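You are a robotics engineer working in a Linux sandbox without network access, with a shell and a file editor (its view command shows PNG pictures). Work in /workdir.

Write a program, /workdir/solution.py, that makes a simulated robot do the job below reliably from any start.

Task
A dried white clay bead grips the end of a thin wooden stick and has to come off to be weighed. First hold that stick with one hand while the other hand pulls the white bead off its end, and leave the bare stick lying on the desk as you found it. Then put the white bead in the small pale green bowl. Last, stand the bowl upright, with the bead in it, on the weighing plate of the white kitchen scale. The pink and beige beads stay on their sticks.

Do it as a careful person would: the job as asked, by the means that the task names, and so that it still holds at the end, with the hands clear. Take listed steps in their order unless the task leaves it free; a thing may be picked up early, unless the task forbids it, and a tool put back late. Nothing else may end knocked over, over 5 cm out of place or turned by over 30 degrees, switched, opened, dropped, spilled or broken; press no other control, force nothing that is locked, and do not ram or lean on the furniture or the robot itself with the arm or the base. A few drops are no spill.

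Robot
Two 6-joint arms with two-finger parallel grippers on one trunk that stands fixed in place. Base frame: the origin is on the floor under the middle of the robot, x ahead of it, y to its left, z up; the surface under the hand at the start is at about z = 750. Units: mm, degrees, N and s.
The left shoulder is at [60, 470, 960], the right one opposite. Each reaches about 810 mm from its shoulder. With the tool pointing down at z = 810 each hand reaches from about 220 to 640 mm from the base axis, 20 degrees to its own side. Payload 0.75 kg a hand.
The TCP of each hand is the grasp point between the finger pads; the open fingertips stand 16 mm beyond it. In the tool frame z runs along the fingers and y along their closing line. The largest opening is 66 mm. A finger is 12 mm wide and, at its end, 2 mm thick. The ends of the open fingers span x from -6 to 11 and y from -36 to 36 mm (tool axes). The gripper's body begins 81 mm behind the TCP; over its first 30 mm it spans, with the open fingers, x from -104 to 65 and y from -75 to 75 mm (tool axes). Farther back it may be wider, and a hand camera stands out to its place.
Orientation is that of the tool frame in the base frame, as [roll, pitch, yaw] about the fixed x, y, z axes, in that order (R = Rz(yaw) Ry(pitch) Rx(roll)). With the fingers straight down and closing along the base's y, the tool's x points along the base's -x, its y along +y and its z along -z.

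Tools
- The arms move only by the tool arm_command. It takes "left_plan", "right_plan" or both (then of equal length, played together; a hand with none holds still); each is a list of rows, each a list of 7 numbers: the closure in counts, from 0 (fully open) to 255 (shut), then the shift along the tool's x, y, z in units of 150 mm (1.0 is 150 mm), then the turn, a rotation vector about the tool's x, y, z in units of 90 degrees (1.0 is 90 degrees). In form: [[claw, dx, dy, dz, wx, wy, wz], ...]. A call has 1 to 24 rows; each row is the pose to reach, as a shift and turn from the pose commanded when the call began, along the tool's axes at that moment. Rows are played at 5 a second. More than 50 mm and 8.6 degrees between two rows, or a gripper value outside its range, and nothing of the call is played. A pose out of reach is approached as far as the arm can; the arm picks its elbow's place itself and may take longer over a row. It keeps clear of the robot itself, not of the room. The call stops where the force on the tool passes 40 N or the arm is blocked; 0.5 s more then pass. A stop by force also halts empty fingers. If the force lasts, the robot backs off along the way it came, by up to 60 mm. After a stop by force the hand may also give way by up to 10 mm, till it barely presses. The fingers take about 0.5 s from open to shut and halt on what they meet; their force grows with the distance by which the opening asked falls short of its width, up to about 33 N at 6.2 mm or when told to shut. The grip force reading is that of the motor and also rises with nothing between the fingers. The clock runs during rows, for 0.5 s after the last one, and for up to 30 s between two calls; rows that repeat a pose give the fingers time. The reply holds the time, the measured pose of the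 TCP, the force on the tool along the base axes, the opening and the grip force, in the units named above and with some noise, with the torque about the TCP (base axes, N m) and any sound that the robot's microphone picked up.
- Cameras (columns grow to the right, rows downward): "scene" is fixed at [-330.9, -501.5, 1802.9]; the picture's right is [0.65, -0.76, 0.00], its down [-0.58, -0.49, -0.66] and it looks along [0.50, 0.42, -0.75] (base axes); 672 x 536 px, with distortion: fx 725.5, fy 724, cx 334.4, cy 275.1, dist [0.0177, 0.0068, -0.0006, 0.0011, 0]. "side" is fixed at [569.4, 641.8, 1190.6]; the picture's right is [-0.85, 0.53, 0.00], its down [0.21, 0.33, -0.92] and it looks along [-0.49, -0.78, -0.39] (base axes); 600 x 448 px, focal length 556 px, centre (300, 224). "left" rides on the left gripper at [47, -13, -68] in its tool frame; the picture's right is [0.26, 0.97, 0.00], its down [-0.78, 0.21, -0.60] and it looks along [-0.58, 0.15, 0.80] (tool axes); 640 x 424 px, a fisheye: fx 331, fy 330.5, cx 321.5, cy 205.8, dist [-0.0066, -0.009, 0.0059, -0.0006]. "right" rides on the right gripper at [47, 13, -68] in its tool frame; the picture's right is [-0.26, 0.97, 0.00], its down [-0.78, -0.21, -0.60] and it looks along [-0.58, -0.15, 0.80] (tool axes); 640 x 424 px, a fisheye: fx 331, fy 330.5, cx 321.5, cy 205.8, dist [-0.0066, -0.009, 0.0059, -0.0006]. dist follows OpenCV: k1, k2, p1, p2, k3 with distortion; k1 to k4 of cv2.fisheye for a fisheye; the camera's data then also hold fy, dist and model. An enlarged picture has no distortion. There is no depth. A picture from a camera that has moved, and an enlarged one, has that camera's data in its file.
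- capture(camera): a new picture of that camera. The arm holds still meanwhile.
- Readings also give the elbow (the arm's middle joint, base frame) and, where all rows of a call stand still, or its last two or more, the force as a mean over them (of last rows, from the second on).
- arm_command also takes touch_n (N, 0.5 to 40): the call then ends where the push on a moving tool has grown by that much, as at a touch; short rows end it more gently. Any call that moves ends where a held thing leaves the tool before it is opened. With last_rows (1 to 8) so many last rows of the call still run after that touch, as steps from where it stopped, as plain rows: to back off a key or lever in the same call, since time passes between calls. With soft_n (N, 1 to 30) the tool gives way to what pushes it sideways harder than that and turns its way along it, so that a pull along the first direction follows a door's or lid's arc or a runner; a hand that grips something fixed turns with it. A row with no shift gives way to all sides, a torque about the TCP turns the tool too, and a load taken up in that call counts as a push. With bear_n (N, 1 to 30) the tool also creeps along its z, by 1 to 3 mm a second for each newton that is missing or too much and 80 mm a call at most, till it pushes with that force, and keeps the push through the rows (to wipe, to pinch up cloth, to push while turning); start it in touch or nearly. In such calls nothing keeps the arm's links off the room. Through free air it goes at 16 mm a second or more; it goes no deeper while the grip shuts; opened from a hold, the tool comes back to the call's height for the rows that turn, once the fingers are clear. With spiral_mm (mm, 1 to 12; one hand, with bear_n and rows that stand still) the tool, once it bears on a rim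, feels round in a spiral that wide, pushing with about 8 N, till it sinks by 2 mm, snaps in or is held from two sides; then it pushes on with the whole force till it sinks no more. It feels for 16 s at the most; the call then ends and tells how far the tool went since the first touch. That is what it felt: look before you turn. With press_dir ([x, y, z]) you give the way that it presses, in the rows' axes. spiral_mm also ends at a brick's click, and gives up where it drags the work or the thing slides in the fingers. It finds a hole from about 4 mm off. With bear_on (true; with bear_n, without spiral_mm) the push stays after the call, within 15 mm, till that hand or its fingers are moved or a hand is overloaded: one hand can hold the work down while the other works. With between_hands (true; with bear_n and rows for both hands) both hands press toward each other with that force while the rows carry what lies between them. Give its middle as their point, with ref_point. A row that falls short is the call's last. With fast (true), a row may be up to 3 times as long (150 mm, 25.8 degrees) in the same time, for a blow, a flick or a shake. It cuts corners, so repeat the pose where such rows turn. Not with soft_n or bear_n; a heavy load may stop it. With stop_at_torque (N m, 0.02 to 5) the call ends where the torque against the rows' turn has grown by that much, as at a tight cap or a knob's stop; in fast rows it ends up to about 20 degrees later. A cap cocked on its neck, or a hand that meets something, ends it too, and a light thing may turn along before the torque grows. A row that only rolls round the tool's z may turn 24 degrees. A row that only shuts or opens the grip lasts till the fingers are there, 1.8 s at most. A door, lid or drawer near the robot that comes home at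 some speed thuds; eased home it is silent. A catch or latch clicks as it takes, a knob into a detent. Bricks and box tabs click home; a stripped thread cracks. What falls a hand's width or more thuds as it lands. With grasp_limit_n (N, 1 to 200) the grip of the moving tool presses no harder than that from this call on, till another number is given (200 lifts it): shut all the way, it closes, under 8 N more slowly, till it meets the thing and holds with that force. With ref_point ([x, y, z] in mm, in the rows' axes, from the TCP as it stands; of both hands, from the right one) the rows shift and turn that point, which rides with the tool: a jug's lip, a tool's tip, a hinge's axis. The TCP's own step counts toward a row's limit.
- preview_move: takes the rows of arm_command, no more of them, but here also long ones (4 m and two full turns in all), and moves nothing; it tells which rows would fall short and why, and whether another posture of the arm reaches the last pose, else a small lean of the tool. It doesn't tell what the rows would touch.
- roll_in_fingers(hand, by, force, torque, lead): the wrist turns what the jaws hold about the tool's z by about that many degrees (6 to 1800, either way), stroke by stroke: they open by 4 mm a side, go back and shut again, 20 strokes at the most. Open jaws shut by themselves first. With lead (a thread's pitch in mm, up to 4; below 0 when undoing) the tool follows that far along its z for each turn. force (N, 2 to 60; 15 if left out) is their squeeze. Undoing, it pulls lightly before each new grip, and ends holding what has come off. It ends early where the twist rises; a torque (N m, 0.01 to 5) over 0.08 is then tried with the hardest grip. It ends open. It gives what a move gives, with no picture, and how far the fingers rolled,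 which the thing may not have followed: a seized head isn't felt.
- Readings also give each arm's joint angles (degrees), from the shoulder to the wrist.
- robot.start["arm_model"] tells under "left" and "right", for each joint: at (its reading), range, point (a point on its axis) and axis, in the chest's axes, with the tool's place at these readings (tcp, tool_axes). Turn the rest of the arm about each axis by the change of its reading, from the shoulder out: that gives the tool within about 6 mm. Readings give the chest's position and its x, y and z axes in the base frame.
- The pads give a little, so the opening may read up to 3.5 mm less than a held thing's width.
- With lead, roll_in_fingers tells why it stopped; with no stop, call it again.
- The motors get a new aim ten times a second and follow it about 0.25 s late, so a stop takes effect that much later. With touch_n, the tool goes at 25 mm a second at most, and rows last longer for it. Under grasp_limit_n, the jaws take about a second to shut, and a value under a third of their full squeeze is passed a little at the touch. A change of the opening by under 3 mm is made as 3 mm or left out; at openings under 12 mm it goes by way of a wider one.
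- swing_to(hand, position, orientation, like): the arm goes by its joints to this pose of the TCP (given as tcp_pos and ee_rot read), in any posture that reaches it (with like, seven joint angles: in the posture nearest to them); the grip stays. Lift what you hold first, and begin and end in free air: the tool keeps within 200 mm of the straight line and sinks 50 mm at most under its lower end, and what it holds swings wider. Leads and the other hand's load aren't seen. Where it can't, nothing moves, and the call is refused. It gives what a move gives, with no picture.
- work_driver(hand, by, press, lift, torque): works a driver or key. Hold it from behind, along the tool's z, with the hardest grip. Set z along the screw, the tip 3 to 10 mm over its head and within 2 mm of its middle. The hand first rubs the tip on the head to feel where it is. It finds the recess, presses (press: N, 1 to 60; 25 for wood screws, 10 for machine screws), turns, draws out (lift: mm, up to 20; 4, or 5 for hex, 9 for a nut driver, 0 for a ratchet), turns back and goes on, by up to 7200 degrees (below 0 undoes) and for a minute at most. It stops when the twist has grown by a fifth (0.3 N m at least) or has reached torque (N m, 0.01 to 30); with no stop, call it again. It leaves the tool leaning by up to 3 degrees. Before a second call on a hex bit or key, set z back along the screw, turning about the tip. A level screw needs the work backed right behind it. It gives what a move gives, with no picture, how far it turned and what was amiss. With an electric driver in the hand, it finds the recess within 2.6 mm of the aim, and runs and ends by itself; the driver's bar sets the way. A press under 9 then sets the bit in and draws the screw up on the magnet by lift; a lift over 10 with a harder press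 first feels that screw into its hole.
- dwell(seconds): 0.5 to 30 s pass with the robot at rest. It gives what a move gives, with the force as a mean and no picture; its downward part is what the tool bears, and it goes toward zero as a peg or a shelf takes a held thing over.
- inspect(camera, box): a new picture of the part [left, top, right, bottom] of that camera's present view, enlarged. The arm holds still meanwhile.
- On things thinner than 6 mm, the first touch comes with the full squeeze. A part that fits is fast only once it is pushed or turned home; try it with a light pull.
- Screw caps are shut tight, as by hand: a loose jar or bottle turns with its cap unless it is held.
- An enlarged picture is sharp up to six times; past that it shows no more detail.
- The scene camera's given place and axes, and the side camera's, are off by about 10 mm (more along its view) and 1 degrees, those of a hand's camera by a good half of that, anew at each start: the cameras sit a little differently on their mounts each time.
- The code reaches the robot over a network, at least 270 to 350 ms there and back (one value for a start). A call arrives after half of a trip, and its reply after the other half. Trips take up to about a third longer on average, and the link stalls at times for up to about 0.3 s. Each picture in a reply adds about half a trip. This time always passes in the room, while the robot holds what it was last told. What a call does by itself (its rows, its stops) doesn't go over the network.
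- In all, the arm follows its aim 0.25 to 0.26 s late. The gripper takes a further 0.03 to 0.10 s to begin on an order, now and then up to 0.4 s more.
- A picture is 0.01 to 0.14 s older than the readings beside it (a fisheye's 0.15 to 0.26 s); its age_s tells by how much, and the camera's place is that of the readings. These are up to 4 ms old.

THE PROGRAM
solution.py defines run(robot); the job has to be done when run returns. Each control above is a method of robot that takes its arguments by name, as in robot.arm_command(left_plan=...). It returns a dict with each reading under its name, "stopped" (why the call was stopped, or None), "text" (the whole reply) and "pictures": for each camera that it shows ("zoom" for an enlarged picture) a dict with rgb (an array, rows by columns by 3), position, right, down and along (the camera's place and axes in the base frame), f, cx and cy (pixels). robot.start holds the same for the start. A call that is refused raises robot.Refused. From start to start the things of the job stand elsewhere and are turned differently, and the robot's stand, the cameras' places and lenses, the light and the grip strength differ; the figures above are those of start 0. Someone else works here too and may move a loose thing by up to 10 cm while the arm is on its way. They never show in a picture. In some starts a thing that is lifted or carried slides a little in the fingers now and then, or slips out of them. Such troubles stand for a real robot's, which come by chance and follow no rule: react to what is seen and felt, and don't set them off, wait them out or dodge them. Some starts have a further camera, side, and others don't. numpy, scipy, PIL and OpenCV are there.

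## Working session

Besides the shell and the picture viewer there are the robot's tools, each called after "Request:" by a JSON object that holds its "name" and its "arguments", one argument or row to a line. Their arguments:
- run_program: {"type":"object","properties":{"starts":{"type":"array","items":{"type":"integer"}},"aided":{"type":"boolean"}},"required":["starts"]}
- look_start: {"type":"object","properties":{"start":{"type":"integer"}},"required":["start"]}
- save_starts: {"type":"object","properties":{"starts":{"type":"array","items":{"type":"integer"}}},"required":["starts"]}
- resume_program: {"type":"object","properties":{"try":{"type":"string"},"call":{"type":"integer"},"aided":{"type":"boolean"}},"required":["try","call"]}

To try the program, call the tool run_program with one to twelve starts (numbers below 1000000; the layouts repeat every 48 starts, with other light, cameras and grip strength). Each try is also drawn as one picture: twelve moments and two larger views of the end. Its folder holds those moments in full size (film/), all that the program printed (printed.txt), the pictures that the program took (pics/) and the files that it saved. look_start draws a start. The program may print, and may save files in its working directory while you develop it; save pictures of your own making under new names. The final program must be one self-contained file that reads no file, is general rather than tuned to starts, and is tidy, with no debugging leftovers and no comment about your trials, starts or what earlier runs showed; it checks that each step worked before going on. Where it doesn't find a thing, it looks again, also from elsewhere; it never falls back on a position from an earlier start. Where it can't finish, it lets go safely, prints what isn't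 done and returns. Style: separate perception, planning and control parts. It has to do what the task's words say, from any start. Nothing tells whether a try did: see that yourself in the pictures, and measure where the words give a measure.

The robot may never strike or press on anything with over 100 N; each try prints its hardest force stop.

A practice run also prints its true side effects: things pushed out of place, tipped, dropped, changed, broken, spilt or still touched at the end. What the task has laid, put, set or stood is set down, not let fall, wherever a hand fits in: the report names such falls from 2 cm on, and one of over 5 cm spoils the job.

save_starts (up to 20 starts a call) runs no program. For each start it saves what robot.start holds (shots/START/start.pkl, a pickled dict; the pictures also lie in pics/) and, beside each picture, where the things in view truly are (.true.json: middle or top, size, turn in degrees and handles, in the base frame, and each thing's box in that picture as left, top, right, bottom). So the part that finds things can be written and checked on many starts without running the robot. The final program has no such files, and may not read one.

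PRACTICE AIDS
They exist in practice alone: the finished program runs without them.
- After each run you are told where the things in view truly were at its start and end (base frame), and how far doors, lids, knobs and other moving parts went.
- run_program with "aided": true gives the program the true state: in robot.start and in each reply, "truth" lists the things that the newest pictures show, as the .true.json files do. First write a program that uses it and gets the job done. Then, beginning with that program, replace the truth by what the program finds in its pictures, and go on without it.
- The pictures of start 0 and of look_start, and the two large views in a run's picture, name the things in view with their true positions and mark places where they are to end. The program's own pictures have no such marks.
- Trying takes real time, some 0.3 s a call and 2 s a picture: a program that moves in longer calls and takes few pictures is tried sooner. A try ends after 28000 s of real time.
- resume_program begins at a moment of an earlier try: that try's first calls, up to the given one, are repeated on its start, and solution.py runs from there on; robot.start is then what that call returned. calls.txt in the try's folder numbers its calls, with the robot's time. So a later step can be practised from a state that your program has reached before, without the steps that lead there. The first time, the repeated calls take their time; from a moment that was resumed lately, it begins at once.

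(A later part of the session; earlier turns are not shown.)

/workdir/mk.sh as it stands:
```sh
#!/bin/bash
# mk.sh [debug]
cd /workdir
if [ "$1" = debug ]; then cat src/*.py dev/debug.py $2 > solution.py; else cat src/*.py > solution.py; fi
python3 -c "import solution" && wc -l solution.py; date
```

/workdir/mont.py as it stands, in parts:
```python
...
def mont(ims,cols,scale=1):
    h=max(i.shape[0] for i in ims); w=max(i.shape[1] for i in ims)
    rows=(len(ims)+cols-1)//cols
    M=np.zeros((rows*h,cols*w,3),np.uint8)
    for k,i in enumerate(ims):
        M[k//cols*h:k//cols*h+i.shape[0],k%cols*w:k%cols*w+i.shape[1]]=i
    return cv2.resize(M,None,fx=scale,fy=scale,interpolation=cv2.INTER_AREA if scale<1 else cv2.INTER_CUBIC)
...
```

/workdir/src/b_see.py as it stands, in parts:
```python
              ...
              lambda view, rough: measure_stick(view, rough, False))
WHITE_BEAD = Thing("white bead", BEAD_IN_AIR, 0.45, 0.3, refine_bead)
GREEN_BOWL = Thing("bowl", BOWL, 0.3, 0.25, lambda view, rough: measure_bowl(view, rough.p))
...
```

```bash
cd /workdir; cat src/e_scout.py src/f_job.py; cat dev/debug.py
```

```text
class Scout:
    """Moves the hands' cameras to find things, and remembers where they were seen."""

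    def __init__(self, motion, cameras):
        self.motion, self.arms, self.cameras = motion, motion.arms, cameras
        self.seen = {}
        self.view = self.scale_mark = None
        self.scale_doubted = False

    def note(self, thing, point):
        """Remember a place where the thing ought to be."""
        self.seen[thing.name] = Sighting(point, 0.0, 0.0)

    def place_of(self, thing):
        return self.seen[thing.name].p

    def look(self, hand, thing, point, radius):
        self.view = self.cameras.view(hand)
        if thing.name == WHITE_SCALE.name:
            self.view.hide(bowl_hull(self.place_of(GREEN_BOWL)))
        sighting = sight(self.view, thing, point, radius)
        if sighting:
            self.seen[thing.name] = sighting
        return sighting

    def leads(self, thing):
        """Places to look: where the thing was, what the fixed cameras suggest, all over."""
        z = DESK_Z + thing.pattern.height
        if thing.name in self.seen:
            yield np.minimum(self.place_of(thing), [np.inf, np.inf, z + SCALE_HEIGHT])
        area = (np.minimum(WORK_AREA[0], thing.back), WORK_AREA[1])
        for camera in self.cameras.fixed:
            rough = search(self.cameras.view(camera), thing.pattern, area, z)
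            if rough.score > 0.1:
                yield rough.p
        yield from ground_grid(((280, 480), (-320, 321)), z, 160.0).swapaxes(0, 1).reshape(-1, 3)

    def overlook(self, hand, point, depth=165.0):
        """Take the hand's camera to where it sees the surroundings of this point."""
        arm = self.arms[hand]
        depth, slant = (110.0, 0.25) if arm.grips(THICK) else (depth, 0.47)
        pose = viewpoint(hand, pointing_down(homeward(hand, point)), point, depth, arm.pose, slant)
        self.make_room(hand)
        self.lift(hand)
        if not arm.grips(THIN):
            self.motion.grip(hand, FULL_OPENING)
        self.motion.move({hand: pose})

    def look_nearer(self, hand, thing, point, radius=60.0):
        """From nearer a thing shows larger, and the hand shades it against glare."""
        self.overlook(hand, point, 80.0)
        return self.look(hand, thing, point, radius)

    def find(self, thing, hand=None):
        """Look for the thing with this hand's camera, or with the nearer one."""
        for point in self.leads(thing):
            looker = hand or handiest(point)
            if stretch(looker, point) < 800:
                self.overlook(looker, point)
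                sighting = self.look(looker, thing, point, 120)
                if not sighting and self.view.blank.mean() > 0.15:
                    sighting = self.look_nearer(looker, thing, point, 100)
                if sighting:
                    return sighting
        raise Setback("the %s is not to be seen" % thing.name)

    def close_in(self, hand, thing, sighting, axes_for, depths):
        """Look from nearer and nearer, while the thing stays put; None if it is lost to sight."""
        stage = 0
        for _ in range(len(depths) + 6):
            self.motion.move({hand: viewpoint(hand, axes_for(sighting), sighting.p,
                                              depths[stage], self.arms[hand].pose)})
            latest = self.look(hand, thing, sighting.p, 35 + depths[stage] / 2)
            if not latest:
                return None
            change, sighting = span(latest.p, sighting.p), latest
            if change < 3 + depths[stage] / 10:
                stage += 1
            elif change > 15:
                stage = 0
            if stage == len(depths):
                return sighting
        raise Setback("the %s does not stay in one place" % thing.name)

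    def approach(self, hand, thing, axes_for, depths):
        """Close in on the thing where it was last seen, or else where it is found anew."""
        self.make_room(hand)
        self.lift(hand)
        sighting = (self.close_in(hand, thing, self.seen[thing.name], axes_for, depths)
                    or self.close_in(hand, thing, self.find(thing, hand), axes_for, depths))
        expect(sighting, "the %s went out of sight" % thing.name)
        return sighting

    def find_bowl(self, hand=None):
        """Gives the bowl, and whether the bead shows in it, from far or else from nearer."""
        bowl = self.find(GREEN_BOWL, hand)
        if bead_in_bowl(self.view, bowl):
            return bowl, True
        nearer = self.look_nearer(hand or handiest(bowl.p), GREEN_BOWL, bowl.p)
        return nearer or bowl, bool(nearer) and bead_in_bowl(self.view, nearer)

    def find_scale(self):
        """Find the scale with the left hand's camera, and mark its place in the scene camera."""
        scale = self.find(WHITE_SCALE, "left")
        self.scale_mark = sight(self.cameras.view("scene"), known_scale(scale), scale.p, 80)
        return self.look_nearer("left", known_scale(scale), scale.p, 40) or scale

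    def scale_stayed(self):
        """Judged by the scene camera. A hand's shadow can mislead it, so it objects only once."""
        if self.scale_doubted or not self.scale_mark:
            return True
        self.scale_doubted = vacated(self.cameras.view("scene"), self.scale_mark) > 0.06
        return not self.scale_doubted

    def lift(self, hand):
        self.motion.rise(hand, BEAD_CARRY_Z + 3 if self.arms[hand].grips(THICK) else TRAVEL_Z)

    def make_room(self, hand):
        """Take the other hand to its own side."""
        other = OTHER[hand]
        arm = self.arms[other]
        goal = waiting_pose(other, arm.pose) if arm.grips(THICK) else rest_pose(other)
        if span(arm.pose.p, goal.p) > 20:
            self.lift(other)
            self.motion.move({other: goal})


# ======================================================================================
# The job
# ======================================================================================

MOST_SETBACKS = 10
PLATE_Z = DESK_Z + SCALE_HEIGHT
# A stick on the desk: the point under its middle, and the way that its pointed end lies.
Lie = namedtuple("Lie", "middle heading")
# The hands' poses when both had hold, and the direction in which the bead comes off.
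Pull = namedtuple("Pull", "left right axis")
# The bowl in a hand: the rim's centre in the tool frame; the hand's axes, the rim's height
# and the point under the bowl when it was taken; the point that it is over now.
Hold = namedtuple("Hold", "hand seat R height origin spot")


class Job:
    """The steps of the job. Each starts from whatever a failed attempt has left behind."""

    def __init__(self, robot):
        self.motion = Motion(robot)
        self.arms = self.motion.arms
        self.scout = Scout(self.motion, Cameras(robot, self.arms))
        self.steps = {self.pull_bead: "pull the white bead off its stick",
                      self.return_stick: "lay the bare stick where it was",
                      self.put_bead: "put the bead in the bowl",
                      self.weigh_bowl: "stand the bowl on the scale"}
        self.done = set()
        self.stick_taken = False
        self.stick_home = self.bead_in_left = self.pull = self.hold = None

    def run(self):
        setbacks = 0
        while self.left_to_do() and setbacks < MOST_SETBACKS:
            step = self.left_to_do()[0]
            if self.attempt("put the bowl back", self.put_bowl_back) \
                    and self.attempt(self.steps[step], step):
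                self.done.add(step)
            else:
                setbacks += 1
        self.attempt("put the bowl back", self.put_bowl_back)
        for hand in self.arms:
            self.attempt("let go", self.let_go, hand)
        for hand in self.arms:
            self.attempt("take the hands away", self.scout.make_room, hand)
        for step in self.left_to_do():
            print("Not done: %s." % self.steps[step])

    def left_to_do(self):
        return [step for step in self.steps if step not in self.done]

    @staticmethod
    def attempt(purpose, action, *arguments):
        try:
            action(*arguments)
            return True
        except Setback as setback:
            print("While trying to %s: %s." % (purpose, setback))
            return False

    def let_go(self, hand):
        """Lower whatever the hand still holds till it rests, and open the fingers."""
        arm = self.arms[hand]
        if arm.grips(THIN):
            self.motion.touch_down(hand, arm.pose, arm.pose.p[2] - DESK_Z)
            self.motion.grip(hand, arm.opening + 14)
            self.motion.move({hand: backed(arm.pose, 35)}, GENTLE)

    # ---- The stick -----------------------------------------------------------------

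    def lie_of(self, thing, stick):
        if thing is THREADED_STICK:
            return Lie(stick.p + STICK_LENGTH / 2 * level(stick.heading) - BEAD_RADIUS * UP,
                       stick.heading)
        carried = level(self.stick_home.heading) + level(90.0)
        return Lie(at_height(stick.p, self.stick_home.middle[2]),
                   stick.heading + 180 * (level(stick.heading) @ carried < 0))

    def pick_stick(self, thing):
        """Take the stick, which has just been seen, by its middle with the left hand."""
        arm = self.arms["left"]

        def grasp(stick):
            return stick_grasp("left", *self.lie_of(thing, stick), arm.pose)

        self.motion.grip("left", 40)
        stick = self.scout.approach("left", thing, lambda stick: grasp(stick).R, (70.0, 42.0))
        pose = grasp(stick)
        self.motion.grip("left", 20)
        self.motion.move({"left": backed(pose, 14)}, CAREFUL, within=2)
        self.motion.touch_down("left", pose)
        self.bead_in_left = to_tool(arm.pose, stick.p)
        if not self.stick_taken:
            self.stick_home = self.lie_of(thing, stick)
        self.scout.note(STICK, self.stick_home.middle)
        self.motion.grip("left", 0)
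        expect(arm.grips(THIN), "the fingers missed the stick")
        self.stick_taken = True
        self.motion.move({"left": shifted(pose, 28 * UP)}, GENTLE)

    def lay_stick(self):
        arm = self.arms["left"]
        pose = stick_grasp("left", *self.stick_home, arm.pose)
        self.motion.move({"left": shifted(pose, 36 * UP)}, CAREFUL)
        self.motion.move({"left": shifted(pose, 12 * UP)}, CAREFUL, within=3)
        expect(arm.grips(THIN), "the stick slipped out of the fingers")
        self.motion.touch_down("left", pose)
        self.motion.grip("left", 14)
        self.motion.move({"left": shifted(pose, 25 * UP)}, GENTLE)

    def stick_is_home(self):
        lie = self.lie_of(STICK, self.scout.find(STICK, "left"))
        return (span(lie.middle, self.stick_home.middle) < 25
                and abs(wrap(lie.heading - self.stick_home.heading)) < 15)

    def return_stick(self):
        if not self.arms["left"].grips(THIN):
            if self.stick_is_home():
                return
            self.pick_stick(STICK)
        self.lay_stick()
        expect(self.stick_is_home(), "the stick does not lie as it did")

    # ---- The pull ------------------------------------------------------------------

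    def take_bead(self):
        """Offer the bead to the right hand and grip it; False if it has left the stick."""
        left, right = self.arms["left"], self.arms["right"]
        meeting = meeting_point(self.stick_home.middle)
        self.motion.grip("right", 44)
        self.motion.move({"left": holding_pose(self.bead_in_left, meeting),
                          "right": backed(pulling_pose(meeting), 130)}, within=5)
        expect(left.grips(THIN), "the stick slipped out of the fingers")
        bead = self.scout.close_in("right", WHITE_BEAD, Sighting(meeting, 0.0, 0.0),
                                   lambda bead: pulling_pose(bead.p).R, (70.0, 36.0, 22.0))
        expect(left.grips(THIN), "the stick slipped out of the fingers")
        if not bead and self.pull:
            return False
        if not bead or np.linalg.norm(bead.p - meeting) > 27:
            self.scout.make_room("left")
            self.lay_stick()
            raise Setback("the stick has slid in the fingers")
        self.motion.move({"right": pulling_pose(bead.p)}, GENTLE, within=1.5)
        self.pull = Pull(left.pose, right.pose,
                         left.pose.R @ unit(self.bead_in_left - STICK_SEAT))
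        self.motion.grip("right", 0)
        expect(right.grips(THICK), "the fingers missed the bead")
        return True

    def catch_stick(self):
        """Bring a stick that went along with the bead back between the left fingers."""
        self.motion.grip("left", 24)
        self.motion.move({"left": backed(self.pull.left, -4),
                          "right": shifted(self.pull.right, 45 * self.pull.axis)}, CAREFUL)
        self.motion.move({"right": self.pull.right}, GENTLE, within=2)
        self.motion.grip("left", 0)
        return self.arms["left"].grips(THIN)

    def draw_bead(self):
        left, right = self.arms["left"], self.arms["right"]

        def parted():
            return (right.pose.p - self.pull.right.p
                    - left.pose.p + self.pull.left.p) @ self.pull.axis > 22

        for travel in (32, 60, 90):
            if not parted():
                self.motion.move({"right": shifted(self.pull.right, travel * self.pull.axis)},
                                 GENTLE, touching=True)
        expect(parted(), "the bead sits too tight")
        self.scout.make_room("left")
        expect(right.grips(THICK) and left.grips(THIN), "a hand lost its hold in the pull")

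    def pull_bead(self):
        left, right = self.arms["left"], self.arms["right"]
        if GREEN_BOWL.name not in self.scout.seen:
            self.scout.find(GREEN_BOWL, "right")
        if right.grips(THICK):
            on_stick = left.grips(THIN) or self.catch_stick()
        else:
            if not left.grips(THIN):
                self.scout.find(THREADED_STICK, "left")
                self.pick_stick(THREADED_STICK)
            on_stick = self.take_bead()
        if on_stick:
            self.draw_bead()

    # ---- The bead ------------------------------------------------------------------

    def fetch_bead(self):
        """Pick up the loose bead; gives the hand, or None if the bead lies in the bowl."""
        bowl, filled = self.scout.find_bowl()
        if filled:
            return None
        loose = loose_bead(self.stick_home.middle)
        bead = self.scout.find(loose)
        hand = handiest(bead.p, bowl.p)
        if stretch(hand, bead.p, bowl.p) > BOWL_REACH or self.floor_under(bowl.p)[2] > DESK_Z:
            self.relay_bowl(handiest(bowl.p), bead.p)
            hand = handiest(bead.p)
        arm = self.arms[hand]

        def grasp(bead):
            return bead_grasp(hand, bead.p + 5 * UP, arm.pose, self.scout.place_of(GREEN_BOWL))

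        bead = self.scout.approach(hand, loose, lambda bead: grasp(bead).R, (110.0,))
        if self.scout.look(hand, THREADED_STICK, bead.p, 10):
            self.done.clear()
            raise Setback("the bead is still on its stick")
        self.motion.grip(hand, 40)
        pose = grasp(self.scout.approach(hand, loose, lambda bead: grasp(bead).R, (60.0, 36.0)))
        self.motion.move({hand: backed(pose, 20)}, CAREFUL, within=2)
        self.motion.move({hand: pose}, GENTLE)
        self.motion.grip(hand, 0)
        expect(arm.grips(THICK), "the fingers missed the bead")
        return hand

    def put_bead(self):
        hand = next((hand for hand, arm in self.arms.items() if arm.grips(THICK)), None)
        hand = hand or self.fetch_bead()
        if hand is None:
            return
        arm = self.arms[hand]

        def inside(bowl):
            depth = BOWL_HEIGHT - BOWL_FLOOR - BEAD_RADIUS - 5
            return bead_grasp(hand, bowl.p - depth * bowl.normal, arm.pose)

        bowl = self.scout.approach(hand, GREEN_BOWL, lambda bowl: inside(bowl).R, (32.0,))
        pose = inside(bowl)
        self.motion.move({hand: shifted(pose, 30 * UP)}, CAREFUL, within=3)
        expect(arm.grips(THICK), "the bead slipped out of the fingers")
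        self.motion.move({hand: pose}, GENTLE)
        latest = measure_bowl(self.scout.cameras.view(hand), bowl.p)
        expect(latest.score > 0.15 and span(latest.p, bowl.p) < 14, "the bowl is not where it was")
        self.motion.grip(hand, 30)
        self.motion.move({hand: shifted(pose, 45 * UP)}, CAREFUL)
        self.check_bowl(hand)

    # ---- The bowl ------------------------------------------------------------------

    def check_bowl(self, hand=None):
        """Look down at the bowl; if the bead is not in it, that step has to be done again."""
        bowl, filled = self.scout.find_bowl(hand)
        self.scout.note(WHITE_BEAD, bowl.p)
        if not filled:
            self.done.discard(self.put_bead)
            raise Setback("the bead is not in the bowl")
        return bowl

    def floor_under(self, point):
        scale = self.scout.seen.get(WHITE_SCALE.name)
        return at_height(point, PLATE_Z if scale and off_scale(scale, point) < 0 else DESK_Z)

    def pick_bowl(self, hand):
        """Pinch the bowl's wall and lift it a little."""
        arm = self.arms[hand]
        bowl = self.scout.approach(hand, GREEN_BOWL,
                                   lambda bowl: rim_grasp(hand, bowl, arm.pose).R, (110.0, 55.0))
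        self.motion.grip(hand, 22)
        for _ in range(3):
            self.motion.move({hand: backed(rim_grasp(hand, bowl, arm.pose), 32)}, CAREFUL,
                             within=2.5)
            before, bowl = bowl, self.scout.look(hand, GREEN_BOWL, bowl.p, 40)
            expect(bowl and span(bowl.p, before.p) < 25, "the bowl is not where it was")
            if span(bowl.p, before.p) < 6:
                break
        self.motion.move({hand: rim_grasp(hand, bowl, arm.pose)}, GENTLE, within=2)
        seat, floor = to_tool(arm.pose, bowl.p), self.floor_under(bowl.p)
        self.hold = Hold(hand, seat, arm.pose.R, bowl.p[2] - floor[2], floor, floor)
        self.motion.grip(hand, 0, MODERATE)
        expect(arm.grips(THIN), "the fingers missed the bowl")
        self.hover_bowl(floor)
        expect(np.linalg.norm(self.hold.seat - seat) < 10, "the bowl has slid in the fingers")

    def standing_pose(self):
        """The pose in which the held bowl stands on the point that it is over."""
        hand, seat, R, height, _, spot = self.hold
        return bowl_placing(hand, R, seat, spot + height * UP, self.arms[hand].pose)

    def hover_bowl(self, spot):
        """Bring the bowl just above this point, and see how it sits in the fingers there."""
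        hand, arm = self.hold.hand, self.arms[self.hold.hand]
        self.hold = self.hold._replace(spot=spot)
        self.motion.move({hand: shifted(self.standing_pose(), CARRY_GAP * UP)}, CAREFUL, within=4)
        expect(arm.grips(THIN), "the bowl slipped out of the fingers")
        held = measure_bowl(self.scout.cameras.view(hand), to_base(arm.pose, self.hold.seat))
        seat = to_tool(arm.pose, held.p)
        # The bowl can slide along the pads, but not across them.
        if held.score > 0.25 and abs(seat[1] - self.hold.seat[1]) < 6:
            self.hold = self.hold._replace(seat=seat)

    def carry_bowl(self, spot):
        """Carry the bowl to above this point, low for as long as possible."""
        start = self.hold.spot
        if spot[2] > start[2]:
            way = np.linspace(start, at_height(spot, start[2]), 50)
            clear = way[off_scale(self.scout.seen[WHITE_SCALE.name], way) > BOWL_RADIUS + 15]
            if len(clear) > 1:
                self.hover_bowl(clear[-1])
            self.hover_bowl(at_height(self.hold.spot, spot[2]))
        self.hover_bowl(spot)

    def set_bowl_down(self):
        hand, arm = self.hold.hand, self.arms[self.hold.hand]
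        self.motion.touch_down(hand, self.standing_pose())
        self.scout.note(GREEN_BOWL, to_base(arm.pose, self.hold.seat))
        self.motion.grip(hand, 18)
        self.hold = None
        self.motion.move({hand: backed(arm.pose, 45)}, GENTLE)

    def put_bowl_back(self):
        """After a setback: stand a bowl that is still held where it was, or note where it fell."""
        if not self.hold:
            return
        arm = self.arms[self.hold.hand]
        if arm.grips(THIN):
            self.carry_bowl(self.hold.origin)
            self.set_bowl_down()
        else:
            rim = to_base(arm.pose, self.hold.seat)
            self.scout.note(GREEN_BOWL, self.floor_under(rim) + BOWL_HEIGHT * UP)
            self.hold = None

    def relay_bowl(self, hand, *obstacles):
        """Stand the bowl on bare desk where both hands reach it."""
        middle, heading = self.stick_home
        spots = relay_spots(self.scout.place_of(GREEN_BOWL),
                            [*obstacles, *(middle + u * level(heading) for u in (-40, 0, 40))])
        expect(spots, "there is no place to hand the bowl over")
        self.scout.overlook(hand, spots[0])
        view = self.scout.cameras.view(hand)
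        bare = [min(bare_desk(view, spot, BOWL_RADIUS + 8), 0.9) for spot in spots]
        expect(max(bare) > 0.6, "the desk has no room for the bowl")
        self.pick_bowl(hand)
        self.carry_bowl(spots[int(np.argmax(bare))])
        self.set_bowl_down()

    def weigh_bowl(self):
        if stretch("left", self.check_bowl().p) > BOWL_REACH:
            self.relay_bowl("right")
            self.check_bowl("right")
        scale = self.scout.find_scale()
        self.pick_bowl("left")
        self.carry_bowl(at_height(scale.p, PLATE_Z))
        expect(self.scout.scale_stayed(), "the scale does not seem to be where it was")
        self.set_bowl_down()
        bowl = self.check_bowl("left")
        self.scout.view.hide(bowl_hull(bowl.p))
        plate = (sight(self.scout.view, WHITE_SCALE, scale.p, 60)
                 or self.scout.look_nearer("left", known_scale(scale), scale.p))
        expect(plate, "the scale is not where it was")
        expect(span(bowl.p, plate.p) < 22 and angle_between(bowl.normal, UP) < 12,
               "the bowl does not stand on the plate's middle")


def run(robot):
    Job(robot).run()


# ---- debugging only ----
import pickle, sys, traceback, builtins
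np.set_printoptions(precision=1, suppress=True, linewidth=200)
LOG = []
_F = [None]
def log(*a):
    if _F[0] is None: _F[0] = open('log.txt', 'w')
    builtins.print(*a, file=_F[0], flush=True)
def print(*a):
    log('!!', *a); builtins.print('[%d]' % SPY[0].n, *a)
class Spy:
    def __init__(s, robot):
        s.r = robot; s.start = robot.start; s.Refused = robot.Refused; s.n = 0; s.last = robot.start; SPY[0] = s
    def __getattr__(s, name):
        def call(**kw):
            r = getattr(s.r, name)(**kw); s.n += 1
            if 'left_tcp_pos' in r: s.last = r
            LOG.append((s.n, name, kw, {k: v for k, v in r.items() if k != 'pictures'}))
            if r.get('stopped'): log('   STOP', s.n, r['stopped'], [r[h + '_force'] for h in SHOULDERS])
            return r
        return call
SPY = [None]
_move = Motion.move
def show(m, hands, tag):
    L = SPY[0].last
    for h in hands:
        a = m.arms[h]
        log(f"  {SPY[0].n:3d} {tag} t={L['t']:.0f} {h[0]}", a.pose.p, 'e', a.pose.p - a.aim.p, 'F', L[h + '_force'], 'w', a.opening, 'q', joints_of(h, a.pose).round().astype(int))
def move(s, goals, *a, **kw):
    _move(s, goals, *a, **kw); show(s, goals, 'mv')
Motion.move = move
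_grip = Motion.grip
def grip(s, hand, *a, **kw):
    _grip(s, hand, *a, **kw); log(f"  {SPY[0].n:3d} grip", hand, a, 'w', s.arms[hand].opening, 'g', SPY[0].last[hand + '_grasp_force'])
Motion.grip = grip
def sight(view, thing, point, radius):
    r = search(view, thing.pattern, around(point, radius), point[2]); g = thing.refine(view, r)
    ok = r.p[0] <= thing.back and r.score >= thing.fit and g.score >= thing.outline and abs(g.p[2] - r.p[2]) < 15 + 0.13 * np.linalg.norm(r.p - view.position)
    log(f"  {SPY[0].n:3d} {'see' if ok else 'MISS'} {thing.name}", g.p, 'h %.1f fit %.2f out %.2f' % (g.heading, r.score, g.score), g.normal[:2] * 57, '' if ok else r.p)
    return g if ok else None
def _wrap(name):
    f = globals()[name]
    def w(*a):
        g = f(*a)
        if sys._getframe(1).f_code.co_name in ('hover_bowl', 'put_bead', 'weigh_bowl'): log(f"  {SPY[0].n:3d} {name}", g.p, 'd', g.p - (a[1].p if hasattr(a[1], 'p') else a[1]), 'out %.2f' % g.score, g.normal[:2] * 57)
        return g
    globals()[name] = w
_wrap('measure_bowl')
_vac = vacated
def vacated(*a):
    r = _vac(*a); log('  vacated %.3f' % r); return r
def _trace(cls, name):
    f = getattr(cls, name)
    def w(s, *a):
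        log('>>', name, *[getattr(x, 'name', x) for x in a]); return f(s, *a)
    setattr(cls, name, w)
for _n in 'pull_bead return_stick put_bead weigh_bowl take_bead draw_bead catch_stick fetch_bead relay_bowl pick_bowl carry_bowl set_bowl_down lay_stick'.split(): _trace(Job, _n)
_run = run
def run(robot):
    pickle.dump({k: v for k, v in robot.start.items() if k != 'pictures'}, open('start.pkl', 'wb'))
    try: _run(Spy(robot))
    finally: pickle.dump(LOG, open('log.pkl', 'wb'))
```

```bash
cd /workdir; ./mk.sh debug; ls runs | grep 029; tail -5 runs/029_start296/printed.txt 2>/dev/null
```

```text
1523 solution.py
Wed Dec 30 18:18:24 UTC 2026
029_start296
zoom (640, 640, 3) mean 201 clipped 0.60 p10 76
cap 110 (424, 640, 3) mean 189 clipped 0.54 p10 65
cap 70 (424, 640, 3) mean 187 clipped 0.47 p10 60
cap 40 (424, 640, 3) mean 195 clipped 0.56 p10 64
zoom (640, 640, 3) mean 219 clipped 0.52 p10 90
```

Request:
{"name": "run_program", "arguments": {
  "starts": [296,52837,248]
}}

```text
start 296: the program ran to its end; ended at 571 s after 261 calls; force stops 0; side effects: none; picture: runs/030_start296/film.png
truly, at the start (base frame, mm): white bead stick middle [333.0, 86.0, 756.0], turned -90.0 degrees; white clay bead middle [296.0, 71.0, 760.0], turned -90.0 degrees; bead bowl top [327.0, -205.0, 757.0], turned 73.0 degrees; bead bowl middle [327.0, -205.0, 767.0], turned 73.0 degrees; kitchen scale pan top [328.0, 300.0, 768.0], turned -90.0 degrees; kitchen scale middle [310.0, 300.0, 759.0], turned -90.0 degrees; kitchen scale tare button middle [247.0, 261.0, 769.0], slid to -0.0 (shut 0.0, open 2.0); blue clay ball middle [465.0, 335.0, 769.0]; pointed clay offcut middle [485.0, 71.0, 755.0]; tablet next key middle [557.0, -268.0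, 852.0], slid to -0.0 (shut 0.0, open 1.0); tablet back key middle [545.0, -256.0, 827.0], slid to -0.0 (shut 0.0, open 1.0); black clay ball middle [538.0, 325.0, 765.0]; white work tile middle [495.0, 360.0, 753.0], turned -88.0 degrees; lamp head middle [652.0, -90.0, 1115.0], turned to 15.0 degrees (shut 0.0, open 30.0); tablet power key middle [527.0, -237.0, 787.0], slid to -0.0 (shut 0.0, open 1.0); clay trimming middle [455.0, 6.0, 754.0], turned -90.0 degrees
truly, at the end (base frame, mm): white bead stick middle [334.0, 87.0, 756.0], turned -91.0 degrees; white clay bead middle [296.0, 72.0, 760.0], turned -91.0 degrees; bead bowl top [327.0, -205.0, 757.0], turned 73.0 degrees; bead bowl middle [327.0, -205.0, 767.0], turned 73.0 degrees; kitchen scale pan top [328.0, 300.0, 768.0], turned -90.0 degrees; kitchen scale middle [310.0, 300.0, 759.0], turned -90.0 degrees; kitchen scale tare button middle [247.0, 261.0, 769.0], slid to -0.0 (shut 0.0, open 2.0); blue clay ball middle [465.0, 335.0, 769.0]; large display base middle [500.0, -410.0, 802.0], turned -90.0 degrees; turntable plate middle [500.0, -410.0, 791.0], turned to -0.0 degrees (shut 0.0, open 360.0); white work tile middle [495.0, 360.0, 753.0], turned -88.0 degrees; tablet next key middle [557.0, -268.0, 852.0], slid to -0.0 (shut 0.0, open 1.0); modelling turntable middle [500.0, -410.0, 766.0], turned -90.0 degrees; tablet back key middle [545.0, -256.0, 827.0], slid to -0.0 (shut 0.0, open 1.0); tablet power key middle [527.0, -237.0, 787.0], slid to -0.0 (shut 0.0, open 1.0); pink clay ball middle [530.0, 395.0, 768.0]
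truly, parts that move: kitchen scale tare button slides from 0 (shut) to 2 (open) mm: -0 at the start, -0 to -0 on the way, -0 at the end; tablet next key slides from 0 (shut) to 1 (open) mm: -0 at the start, -0 to -0 on the way, -0 at the end; tablet back key slides from 0 (shut) to 1 (open) mm: -0 at the start, -0 to -0 on the way, -0 at the end; lamp head turns from 0 (shut) to 30 (open) degrees: 15 at the start, 15 to 15 on the way, 15 at the end; tablet power key slides from 0 (shut) to 1 (open) mm: -0 at the start, -0 to -0 on the way, -0 at the end; turntable plate turns from 0 (shut) to 360 (open) degrees: -0 at the start, -0 to -0 on the way, -0 at the end
[31] While trying to pull the white bead off its stick: the stick has slid in the fingers.
[56] While trying to pull the white bead off its stick: the stick has slid in the fingers.
[81] While trying to pull the white bead off its stick: the stick has slid in the fingers.
[106] While trying to pull the white bead off its stick: the stick has slid in the fingers.
[131] While trying to pull the white bead off its stick: the stick has slid in the fingers.
[156] While trying to pull the white bead off its stick: the stick has slid in the fingers.
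[181] While trying to pull the white bead off its stick: the stick has slid in the fingers.
[206] While trying to pull the white bead off its stick: the stick has slid in the fingers.
[231] While trying to pull the white bead off its stick: the stick has slid in the fingers.
[259] While trying to pull the white bead off its stick: the stick has slid in the fingers.
[261] Not done: pull the white bead off its stick.
[261] Not done: lay the bare stick where it was.
[261] Not done: put the bead in the bowl.
[261] Not done: stand the bowl on the scale.

start 52837: the program ran to its end; ended at 211 s after 129 calls; force stops 0; side effects: none; picture: runs/030_start52837/film.png
truly, at the start (base frame, mm): white bead stick middle [383.0, 36.0, 756.0], turned -90.0 degrees; white clay bead middle [346.0, 21.0, 760.0], turned -90.0 degrees; bead bowl top [306.0, -261.0, 757.0], turned 14.0 degrees; bead bowl middle [306.0, -261.0, 767.0], turned 14.0 degrees; kitchen scale pan top [378.0, 250.0, 768.0], turned -90.0 degrees; kitchen scale tare button middle [297.0, 211.0, 769.0], slid to -0.0 (shut 0.0, open 2.0); tablet next key middle [607.0, -318.0, 852.0], slid to -0.0 (shut 0.0, open 1.0); tablet back key middle [595.0, -306.0, 827.0], slid to -0.0 (shut 0.0, open 1.0); lamp head middle [702.0, -140.0, 1115.0], turned to 15.0 degrees (shut 0.0, open 30.0); kitchen scale middle [360.0, 250.0, 759.0], turned -90.0 degrees; green modelling tool middle [533.0, -78.0, 756.0], turned 37.0 degrees; clay trimming middle [505.0, -44.0, 754.0], turned -90.0 degrees; white tablet middle [658.0, -244.0, 818.0], turned -136.0 degrees; tablet holder middle [661.0, -247.0, 817.0], turned to 0.1 degrees (shut 0.0, open -45.0); steel detail rod middle [594.0, -120.0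, 756.0], turned 36.0 degrees; large display base middle [550.0, -460.0, 802.0], turned -90.0 degrees
truly, at the end (base frame, mm): white bead stick middle [383.0, 36.0, 752.0], turned -68.0 degrees; white clay bead middle [390.0, 250.0, 785.0], turned -70.0 degrees; bead bowl top [374.0, 248.0, 775.0], turned 62.0 degrees; bead bowl middle [374.0, 248.0, 785.0], turned 62.0 degrees; kitchen scale pan top [378.0, 250.0, 768.0], turned -90.0 degrees; kitchen scale middle [360.0, 250.0, 759.0], turned -90.0 degrees; kitchen scale tare button middle [297.0, 211.0, 769.0], slid to -0.0 (shut 0.0, open 2.0); blue clay ball middle [515.0, 285.0, 769.0]; white work tile middle [545.0, 310.0, 753.0], turned -88.0 degrees; clear clay roller middle [545.0, 413.0, 762.0], turned -89.0 degrees; large display base middle [550.0, -460.0, 802.0], turned -90.0 degrees; clear rolling paddle middle [515.0, 495.0, 767.0], turned -94.0 degrees; turntable plate middle [550.0, -460.0, 791.0], turned to -0.0 degrees (shut 0.0, open 360.0); tablet back key middle [595.0, -306.0, 827.0], slid to -0.0 (shut 0.0, open 1.0); tablet power key middle [577.0, -287.0, 787.0], slid to -0.0 (shut 0.0, open 1.0); tablet next key middle [607.0, -318.0, 852.0], slid to -0.0 (shut 0.0, open 1.0)
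truly, parts that move: kitchen scale tare button slides from 0 (shut) to 2 (open) mm: -0 at the start, -0 to -0 on the way, -0 at the end; tablet next key slides from 0 (shut) to 1 (open) mm: -0 at the start, -0 to -0 on the way, -0 at the end; tablet back key slides from 0 (shut) to 1 (open) mm: -0 at the start, -0 to -0 on the way, -0 at the end; lamp head turns from 0 (shut) to 30 (open) degrees: 15 at the start, 15 to 15 on the way, 15 at the end; tablet holder turns from 0 (shut) to -45 (open) degrees: 0.1 at the start, 0.1 to 0.1 on the way, 0.1 at the end; turntable plate turns from 0 (shut) to 360 (open) degrees: -0 at the start, -0 to -0 on the way, -0 at the end; tablet power key slides from 0 (shut) to 1 (open) mm: -0 at the start, -0 to -0 on the way, -0 at the end

start 248: the program ran to its end; ended at 210 s after 130 calls; force stops 0; side effects: none; picture: runs/030_start248/film.png
truly, at the start (base frame, mm): white bead stick middle [333.0, 86.0, 756.0], turned -90.0 degrees; white clay bead middle [296.0, 71.0, 760.0], turned -90.0 degrees; bead bowl top [327.0, -205.0, 757.0], turned 73.0 degrees; bead bowl middle [327.0, -205.0, 767.0], turned 73.0 degrees; kitchen scale pan top [328.0, 300.0, 768.0], turned -90.0 degrees; pointed clay offcut middle [485.0, 71.0, 755.0]; kitchen scale middle [310.0, 300.0, 759.0], turned -90.0 degrees; kitchen scale tare button middle [247.0, 261.0, 769.0], slid to -0.0 (shut 0.0, open 2.0); clay trimming middle [455.0, 6.0, 754.0], turned -90.0 degrees; blue clay ball middle [465.0, 335.0, 769.0]; smooth clay boot middle [613.0, 111.0, 783.0]; green modelling tool middle [483.0, -28.0, 756.0], turned 37.0 degrees; creased clay boot middle [553.0, 22.0, 758.0]; black clay ball middle [538.0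, 325.0, 765.0]; pink clay bead middle [670.0, 142.0, 837.0], turned -108.0 degrees; white work tile middle [495.0, 360.0, 753.0], turned -88.0 degrees
truly, at the end (base frame, mm): white bead stick middle [331.0, 85.0, 752.0], turned -70.0 degrees; white clay bead middle [328.0, 314.0, 786.0], turned -72.0 degrees; bead bowl top [330.0, 305.0, 775.0], turned 115.0 degrees; bead bowl middle [330.0, 305.0, 785.0], turned 115.0 degrees; kitchen scale pan top [328.0, 300.0, 768.0], turned -90.0 degrees; kitchen scale middle [310.0, 300.0, 759.0], turned -90.0 degrees; kitchen scale tare button middle [247.0, 261.0, 769.0], slid to -0.0 (shut 0.0, open 2.0); blue clay ball middle [465.0, 335.0, 769.0]; large display base middle [500.0, -410.0, 802.0], turned -90.0 degrees; turntable plate middle [500.0, -410.0, 791.0], turned to -0.0 degrees (shut 0.0, open 360.0); white work tile middle [495.0, 360.0, 753.0], turned -88.0 degrees; tablet next key middle [557.0, -268.0, 852.0], slid to -0.0 (shut 0.0, open 1.0); tablet back key middle [545.0, -256.0, 827.0], slid to -0.0 (shut 0.0, open 1.0); modelling turntable middle [500.0, -410.0, 766.0], turned -90.0 degrees; pink clay ball middle [530.0, 395.0, 768.0]; clear clay roller middle [495.0, 463.0, 762.0], turned -89.0 degrees
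truly, parts that move: kitchen scale tare button slides from 0 (shut) to 2 (open) mm: -0 at the start, -0 to -0 on the way, -0 at the end; lamp head turns from 0 (shut) to 30 (open) degrees: 15 at the start, 15 to 15 on the way, 15 at the end; tablet next key slides from 0 (shut) to 1 (open) mm: -0 at the start, -0 to -0 on the way, -0 at the end; tablet back key slides from 0 (shut) to 1 (open) mm: -0 at the start, -0 to -0 on the way, -0 at the end; tablet power key slides from 0 (shut) to 1 (open) mm: -0 at the start, -0 to -0 on the way, -0 at the end; turntable plate turns from 0 (shut) to 360 (open) degrees: -0 at the start, -0 to -0 on the way, -0 at the end; tablet holder turns from 0 (shut) to -45 (open) degrees: 0.1 at the start, 0.1 to 0.1 on the way, 0.1 at the end
```

```bash
cd /workdir; sed -n 1,75p runs/030_start296/log.txt | cut -c1-200; ls runs/030_start296/pics | head -40; cat mont.py
```

```text
>> pull_bead
    2 mv t=3 l [310.  335.1 930.3] e [ 0.  -3.3  0.3] F [11.3, -7.7, 1.3] w 66.0 q [-28 -87 114   0  63  -1]
    2 grip right (66.0,) w 66.0 g 0.0
    3 mv t=6 r [ 290.6 -265.5  949.6] e [-0.5  0.8  1.6] F [10.4, 11.1, 0.4] w 66.0 q [ 41 -84 107   0  67   0]
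    4 see bowl [ 328.8 -222.7  779.4] h 0.0 fit 0.48 out 0.79 [-0.6  3.1] 
    6 mv t=11 r [ 310.  -339.2  929.9] e [ 0.  -0.8 -0.1] F [12.3, 6.9, 0.4] w 66.0 q [ 28 -87 114   0  63  -1]
    6 grip left (66.0,) w 66.0 g 0.0
    7 mv t=13 l [273.2 113.2 921.5] e [ 0.   3.9 -3. ] F [-7.8, 14.5, -2.4] w 66.0 q [-59 -63  85   1  69   0]
    8 see stick with the white bead [296.7  84.1 753.3] h 22.1 fit 0.79 out 1.00 [0. 0.] 
    9 grip left (40,) w 40.1 g 0.2
   10 mv t=20 l [306.7  88.2 821.5] e [-1.6 -0.6 -1.8] F [-9.2, 12.4, 2.7] w 40.1 q [-57 -48  81   0  57 -79]
   11 see stick with the white bead [298.   78.9 756.9] h 22.2 fit 0.74 out 1.00 [0. 0.] 
   12 mv t=23 l [316.8  86.6 798.6] e [ 0.8  0.4 -0.3] F [-8.6, 12.3, 3.8] w 40.1 q [-56 -44  80   0  54 -78]
   13 see stick with the white bead [299.   78.3 756.2] h 22.0 fit 0.78 out 1.00 [0. 0.] 
   14 grip left (20,) w 20.1 g 0.0
   15 mv t=27 l [338.2  94.1 775.8] e [-0.5 -0.3  0.1] F [-9.3, 11.4, 5.6] w 20.1 q [-53 -41  79   0  52 -75]
   16 mv t=29 l [339.4  95.  764.6] e [0.7 0.6 4.9] F [-3.8, 3.9, 15.0] w 20.7 q [-53 -40  79   0  50 -75]
   18 grip left (0,) w 2.4 g 29.1
   19 mv t=34 l [338.7  95.  785.4] e [-0.   0.6 -4.3] F [0.7, 0.1, -7.8] w 2.4 q [-53 -42  78   0  54 -76]
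>> take_bead
   20 grip right (44,) w 43.9 g 0.0
   22 mv t=42 l [340.8  81.6 800.2] e [ 1.3 -0.2  1.6] F [-9.2, 9.5, 2.9] w 2.4 q [-46 -50  97 -48  28 -96]
   22 mv t=42 r [339.3 -48.5 908.2] e [-0.7 -0.2 -4.9] F [11.7, 10.7, -4.0] w 43.9 q [ 46 -60  93  48  37 102]
   23 mv t=44 r [340.8 -14.9 860.3] e [ 0.8 -0.3  1.7] F [-8.0, -11.3, 4.2] w 43.9 q [ 49 -51  88  53  31  98]
   24 MISS white bead [337.   38.5 808.9] h 0.0 fit 0.55 out 0.24 [0. 0.] [336.   37.5 813. ]
   25 mv t=50 r [ 310.4 -337.4  931.2] e [0.4 1.  1.2] F [12.8, 8.2, -2.5] w 43.9 q [ 27 -87 114   1  63   0]
>> lay_stick
   26 mv t=56 l [338.6  94.8 799. ] e [-0.1  0.4  1.3] F [-9.3, 14.2, 2.4] w 2.4 q [-53 -43  78   0  55 -76]
   27 mv t=57 l [338.1  94.6 774.4] e [-0.6  0.2  0.7] F [1.7, -3.7, 5.5] w 2.4 q [-54 -41  79   0  51 -76]
   28 mv t=59 l [337.1  95.7 764.3] e [-1.6  1.3  4.6] F [-10.1, 13.7, 15.8] w 2.7 q [-54 -40  79   0  51 -76]
   30 grip left (14,) w 13.6 g 0.1
   31 mv t=64 l [338.   93.9 780.9] e [-0.7 -0.5 -5.8] F [-0.8, -0.5, -9.1] w 13.6 q [-54 -41  78   0  54 -76]
!! While trying to pull the white bead off its stick: the stick has slid in the fingers.
>> pull_bead
   32 mv t=65 l [337.1  94.5 833.2] e [-0.9  0.6 -1.8] F [-1.0, 0.9, -9.0] w 13.6 q [-54 -47  77   0  61 -75]
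   33 grip left (66.0,) w 65.3 g 0.0
   34 mv t=71 l [265.8 131.9 924.7] e [-0.7  0.2  3.5] F [9.6, -13.2, -2.1] w 65.3 q [-59 -67  90   0  66  -1]
   35 see stick with the white bead [294.8  85.6 752.2] h 21.4 fit 0.76 out 1.00 [0. 0.] 
   36 grip left (40,) w 40.5 g 0.1
   37 mv t=78 l [306.6  88.1 825.3] e [ 0.2 -2.1  3.1] F [-6.6, 7.5, 3.0] w 40.5 q [-57 -49  82   0  56 -78]
   38 see stick with the white bead [296.8  80.6 756.4] h 21.6 fit 0.77 out 1.00 [0. 0.] 
   39 mv t=81 l [315.5  89.6 797.8] e [ 0.6  1.8 -0.6] F [-9.5, 12.9, 3.0] w 40.5 q [-56 -45  81   0  54 -77]
   40 see stick with the white bead [297.3  80.  756.9] h 21.4 fit 0.77 out 1.00 [0. 0.] 
   41 grip left (20,) w 20.4 g 0.0
   42 mv t=86 l [337.6  96.5 776.6] e [0.5 0.9 0.2] F [-10.5, 11.0, 4.7] w 20.4 q [-53 -41  79   0  52 -75]
   43 mv t=87 l [338.8  96.8 764.7] e [1.7 1.2 4.3] F [-7.2, 10.8, 16.4] w 21.4 q [-53 -40  79   0  51 -75]
   45 grip left (0,) w 2.7 g 28.8
   46 mv t=92 l [335.   97.8 783.5] e [-2.1  2.2 -6.9] F [5.1, -6.4, -7.9] w 2.7 q [-54 -42  79   0  54 -75]
>> take_bead
   46 grip right (44,) w 43.9 g 0.0
   47 mv t=97 l [341.3  81.2 800.1] e [ 0.7 -2.2  2. ] F [11.4, -11.0, -8.0] w 2.7 q [-46 -50  97 -49  28 -95]
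   47 mv t=97 r [340.7 -49.5 910.6] e [ 0.7 -1.2 -2.5] F [-8.8, -11.7, 1.9] w 43.9 q [ 46 -60  92  48  37 102]
   48 mv t=99 r [341.2 -13.  859.4] e [1.2 1.6 0.8] F [-6.1, -7.8, 4.4] w 43.9 q [ 49 -50  88  53  31  98]
   49 MISS white bead [338.2  40.7 803. ] h 0.0 fit 0.63 out 0.24 [0. 0.] [336.  36. 813.]
   50 mv t=105 r [ 308.2 -338.9  929.7] e [-1.8 -0.5 -0.3] F [11.6, 7.9, -2.6] w 43.9 q [ 27 -88 115   1  63  -1]
>> lay_stick
   51 mv t=111 l [341.2  94.4 801.2] e [2.5 0.  3.5] F [-9.5, 14.1, 1.9] w 2.7 q [-53 -44  78   0  55 -76]
   52 mv t=112 l [338.7  93.5 774.5] e [-0.  -0.9  0.8] F [2.0, -2.8, 5.9] w 2.7 q [-53 -41  79   0  51 -76]
   53 mv t=114 l [339.1  92.9 765.5] e [ 0.4 -1.5  5.8] F [-0.6, 2.2, 13.1] w 2.7 q [-53 -40  79   0  50 -75]
   55 grip left (14,) w 13.6 g 0.0
   56 mv t=119 l [337.9  95.7 784.3] e [-0.8  1.3 -2.4] F [3.0, -5.1, -8.9] w 13.6 q [-53 -42  79   0  53 -75]
!! While trying to pull the white bead off its stick: the stick has slid in the fingers.
>> pull_bead
   57 mv t=120 l [337.3  95.8 833. ] e [-0.6  0.1 -2. ] F [0.0, 0.1, -8.3] w 13.6 q [-53 -47  77   0  60 -75]
   58 grip left (66.0,) w 65.6 g 0.1
   59 mv t=127 l [264.3 133.9 923.3] e [-0.5  0.5  1.4] F [8.9, -13.6, -2.0] w 65.6 q [-59 -67  91   0  66   0]
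   60 see stick with the white bead [294.2  82.6 753.5] h 21.3 fit 0.75 out 1.00 [0. 0.] 
   61 grip left (40,) w 39.8 g 0.2
   62 mv t=134 l [305.8  84.  826.1] e [-0.  -3.2  2.6] F [-3.7, 4.2, 3.7] w 39.8 q [-58 -48  81   0  57 -79]
   63 see stick with the white bead [296.1  77.1 757.1] h 21.8 fit 0.78 out 1.00 [0. 0.] 
   64 mv t=137 l [313.5  85.  800.8] e [-0.7  0.7  1.7] F [-9.4, 12.4, 3.6] w 39.8 q [-57 -45  80   0  54 -79]
   65 see stick with the white bead [296.9  77.  756. ] h 21.5 fit 0.77 out 1.00 [0. 0.] 
   66 grip left (20,) w 19.7 g 0.0
   67 mv t=142 l [338.   92.5 774.9] e [ 1.3 -0.1 -0.6] F [-9.8, 11.4, 5.1] w 19.7 q [-54 -41  78   0  52 -75]
   68 mv t=144 l [339.4  93.6 764.5] e [2.7 1.  5. ] F [-6.0, 9.6, 14.5] w 20.4 q [-54 -40  79   0  50 -75]
000_left.json
000_left.png
000_right.json
000_right.png
000_scene.json
000_scene.png
000_side.json
000_side.png
001_scene.json
001_scene.png
005_right.json
005_right.png
006_scene.json
006_scene.png
010_left.json
010_left.png
014_left.json
014_left.png
016_left.json
016_left.png
030_right.json
030_right.png
045_left.json
045_left.png
049_left.json
049_left.png
052_left.json
052_left.png
063_right.json
063_right.png
078_left.json
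078_left.png
082_left.json
082_left.png
084_left.json
084_left.png
095_right.json
095_right.png
108_left.json
108_left.png
import sys,pickle,numpy as np,cv2
def mont(ims,cols,scale=1):
    h=max(i.shape[0] for i in ims); w=max(i.shape[1] for i in ims)
    rows=(len(ims)+cols-1)//cols
    M=np.zeros((rows*h,cols*w,3),np.uint8)
    for k,i in enumerate(ims):
        M[k//cols*h:k//cols*h+i.shape[0],k%cols*w:k%cols*w+i.shape[1]]=i
    return cv2.resize(M,None,fx=scale,fy=scale,interpolation=cv2.INTER_AREA if scale<1 else cv2.INTER_CUBIC)
if __name__=='__main__':
    cam=sys.argv[1]; ids=list(map(int,sys.argv[2].split(',')))
    ims=[]
    for i in ids:
        s=pickle.load(open(f'shots/{i}/start.pkl','rb'))
        im=s['pictures'][cam]['rgb'][:,:,::-1].copy()
        cv2.putText(im,str(i),(5,25),0,0.9,(0,0,255),2)
        ims.append(im)
    cv2.imwrite('/tmp/m.png',mont(ims,3))
```

```bash
cd /workdir; python3 -c "
import cv2,mont
ims=[cv2.imread('runs/030_start296/pics/%s.png'%n) for n in ['030_right','063_right','005_right','016_left']]
cv2.imwrite('/tmp/m.png',mont.mont(ims,2,1.2))"
```

```text
(no output)
```

View /tmp/m.png

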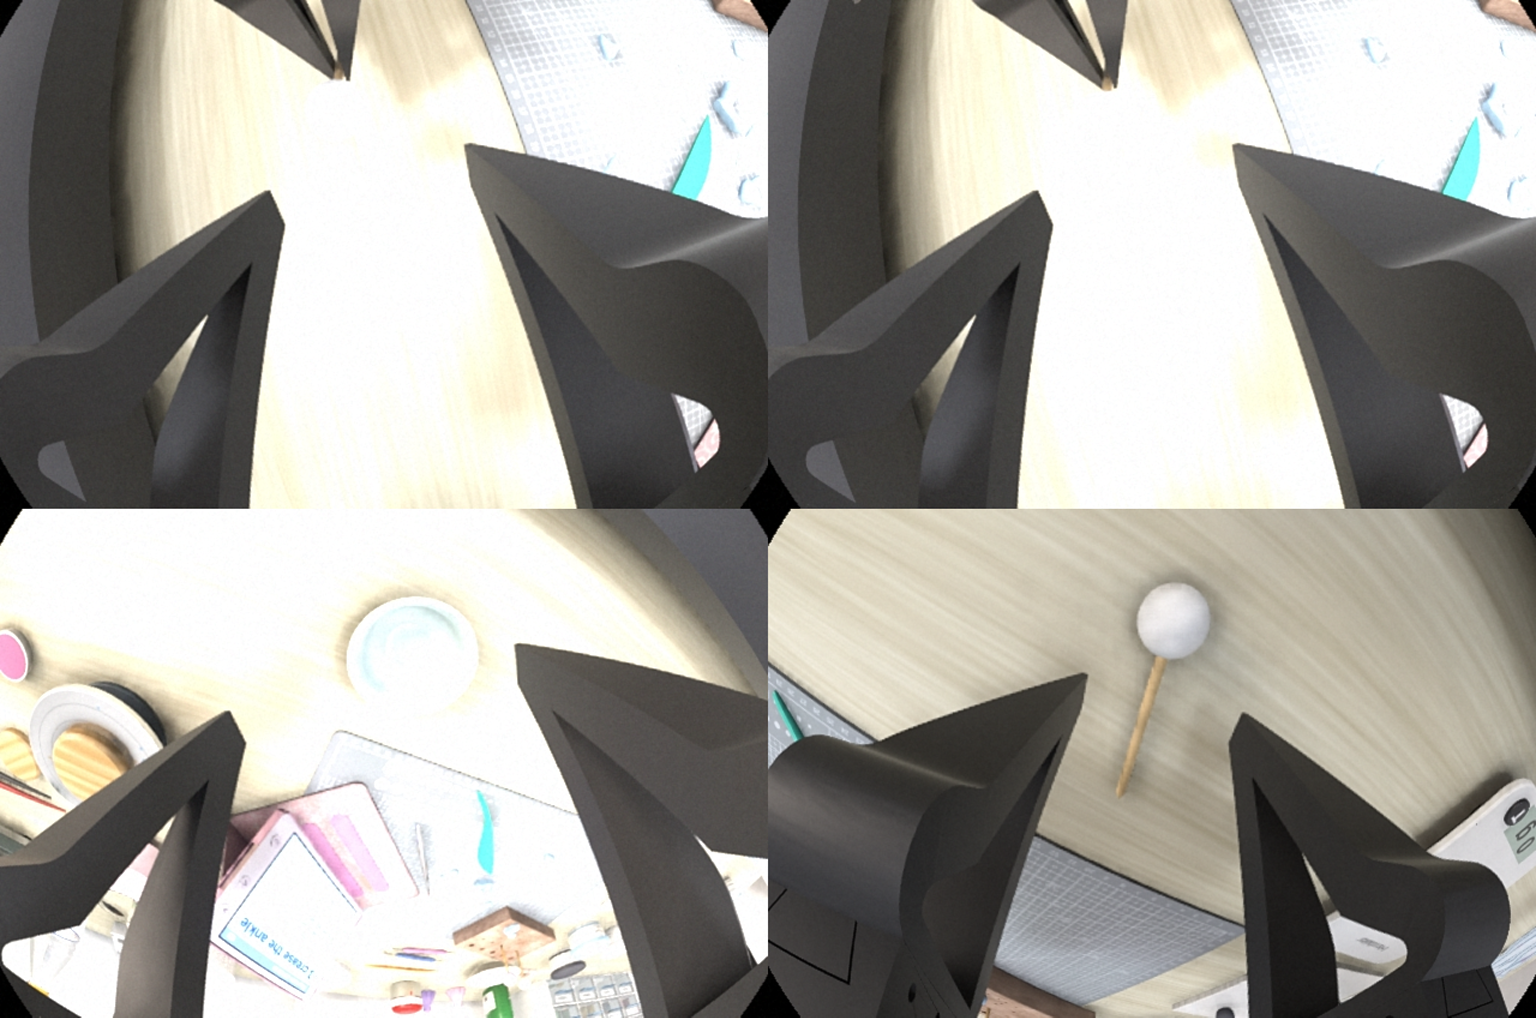

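```bash
cd /workdir; sed -i 's/WHITE_BEAD = Thing("white bead", BEAD_IN_AIR, 0.45, 0.3, refine_bead)/WHITE_BEAD = Thing("white bead", BEAD_IN_AIR, 0.45, 0.12, refine_bead)/' src/b_see.py; ./mk.sh debug
```

```text
1523 solution.py
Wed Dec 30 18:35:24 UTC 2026
```

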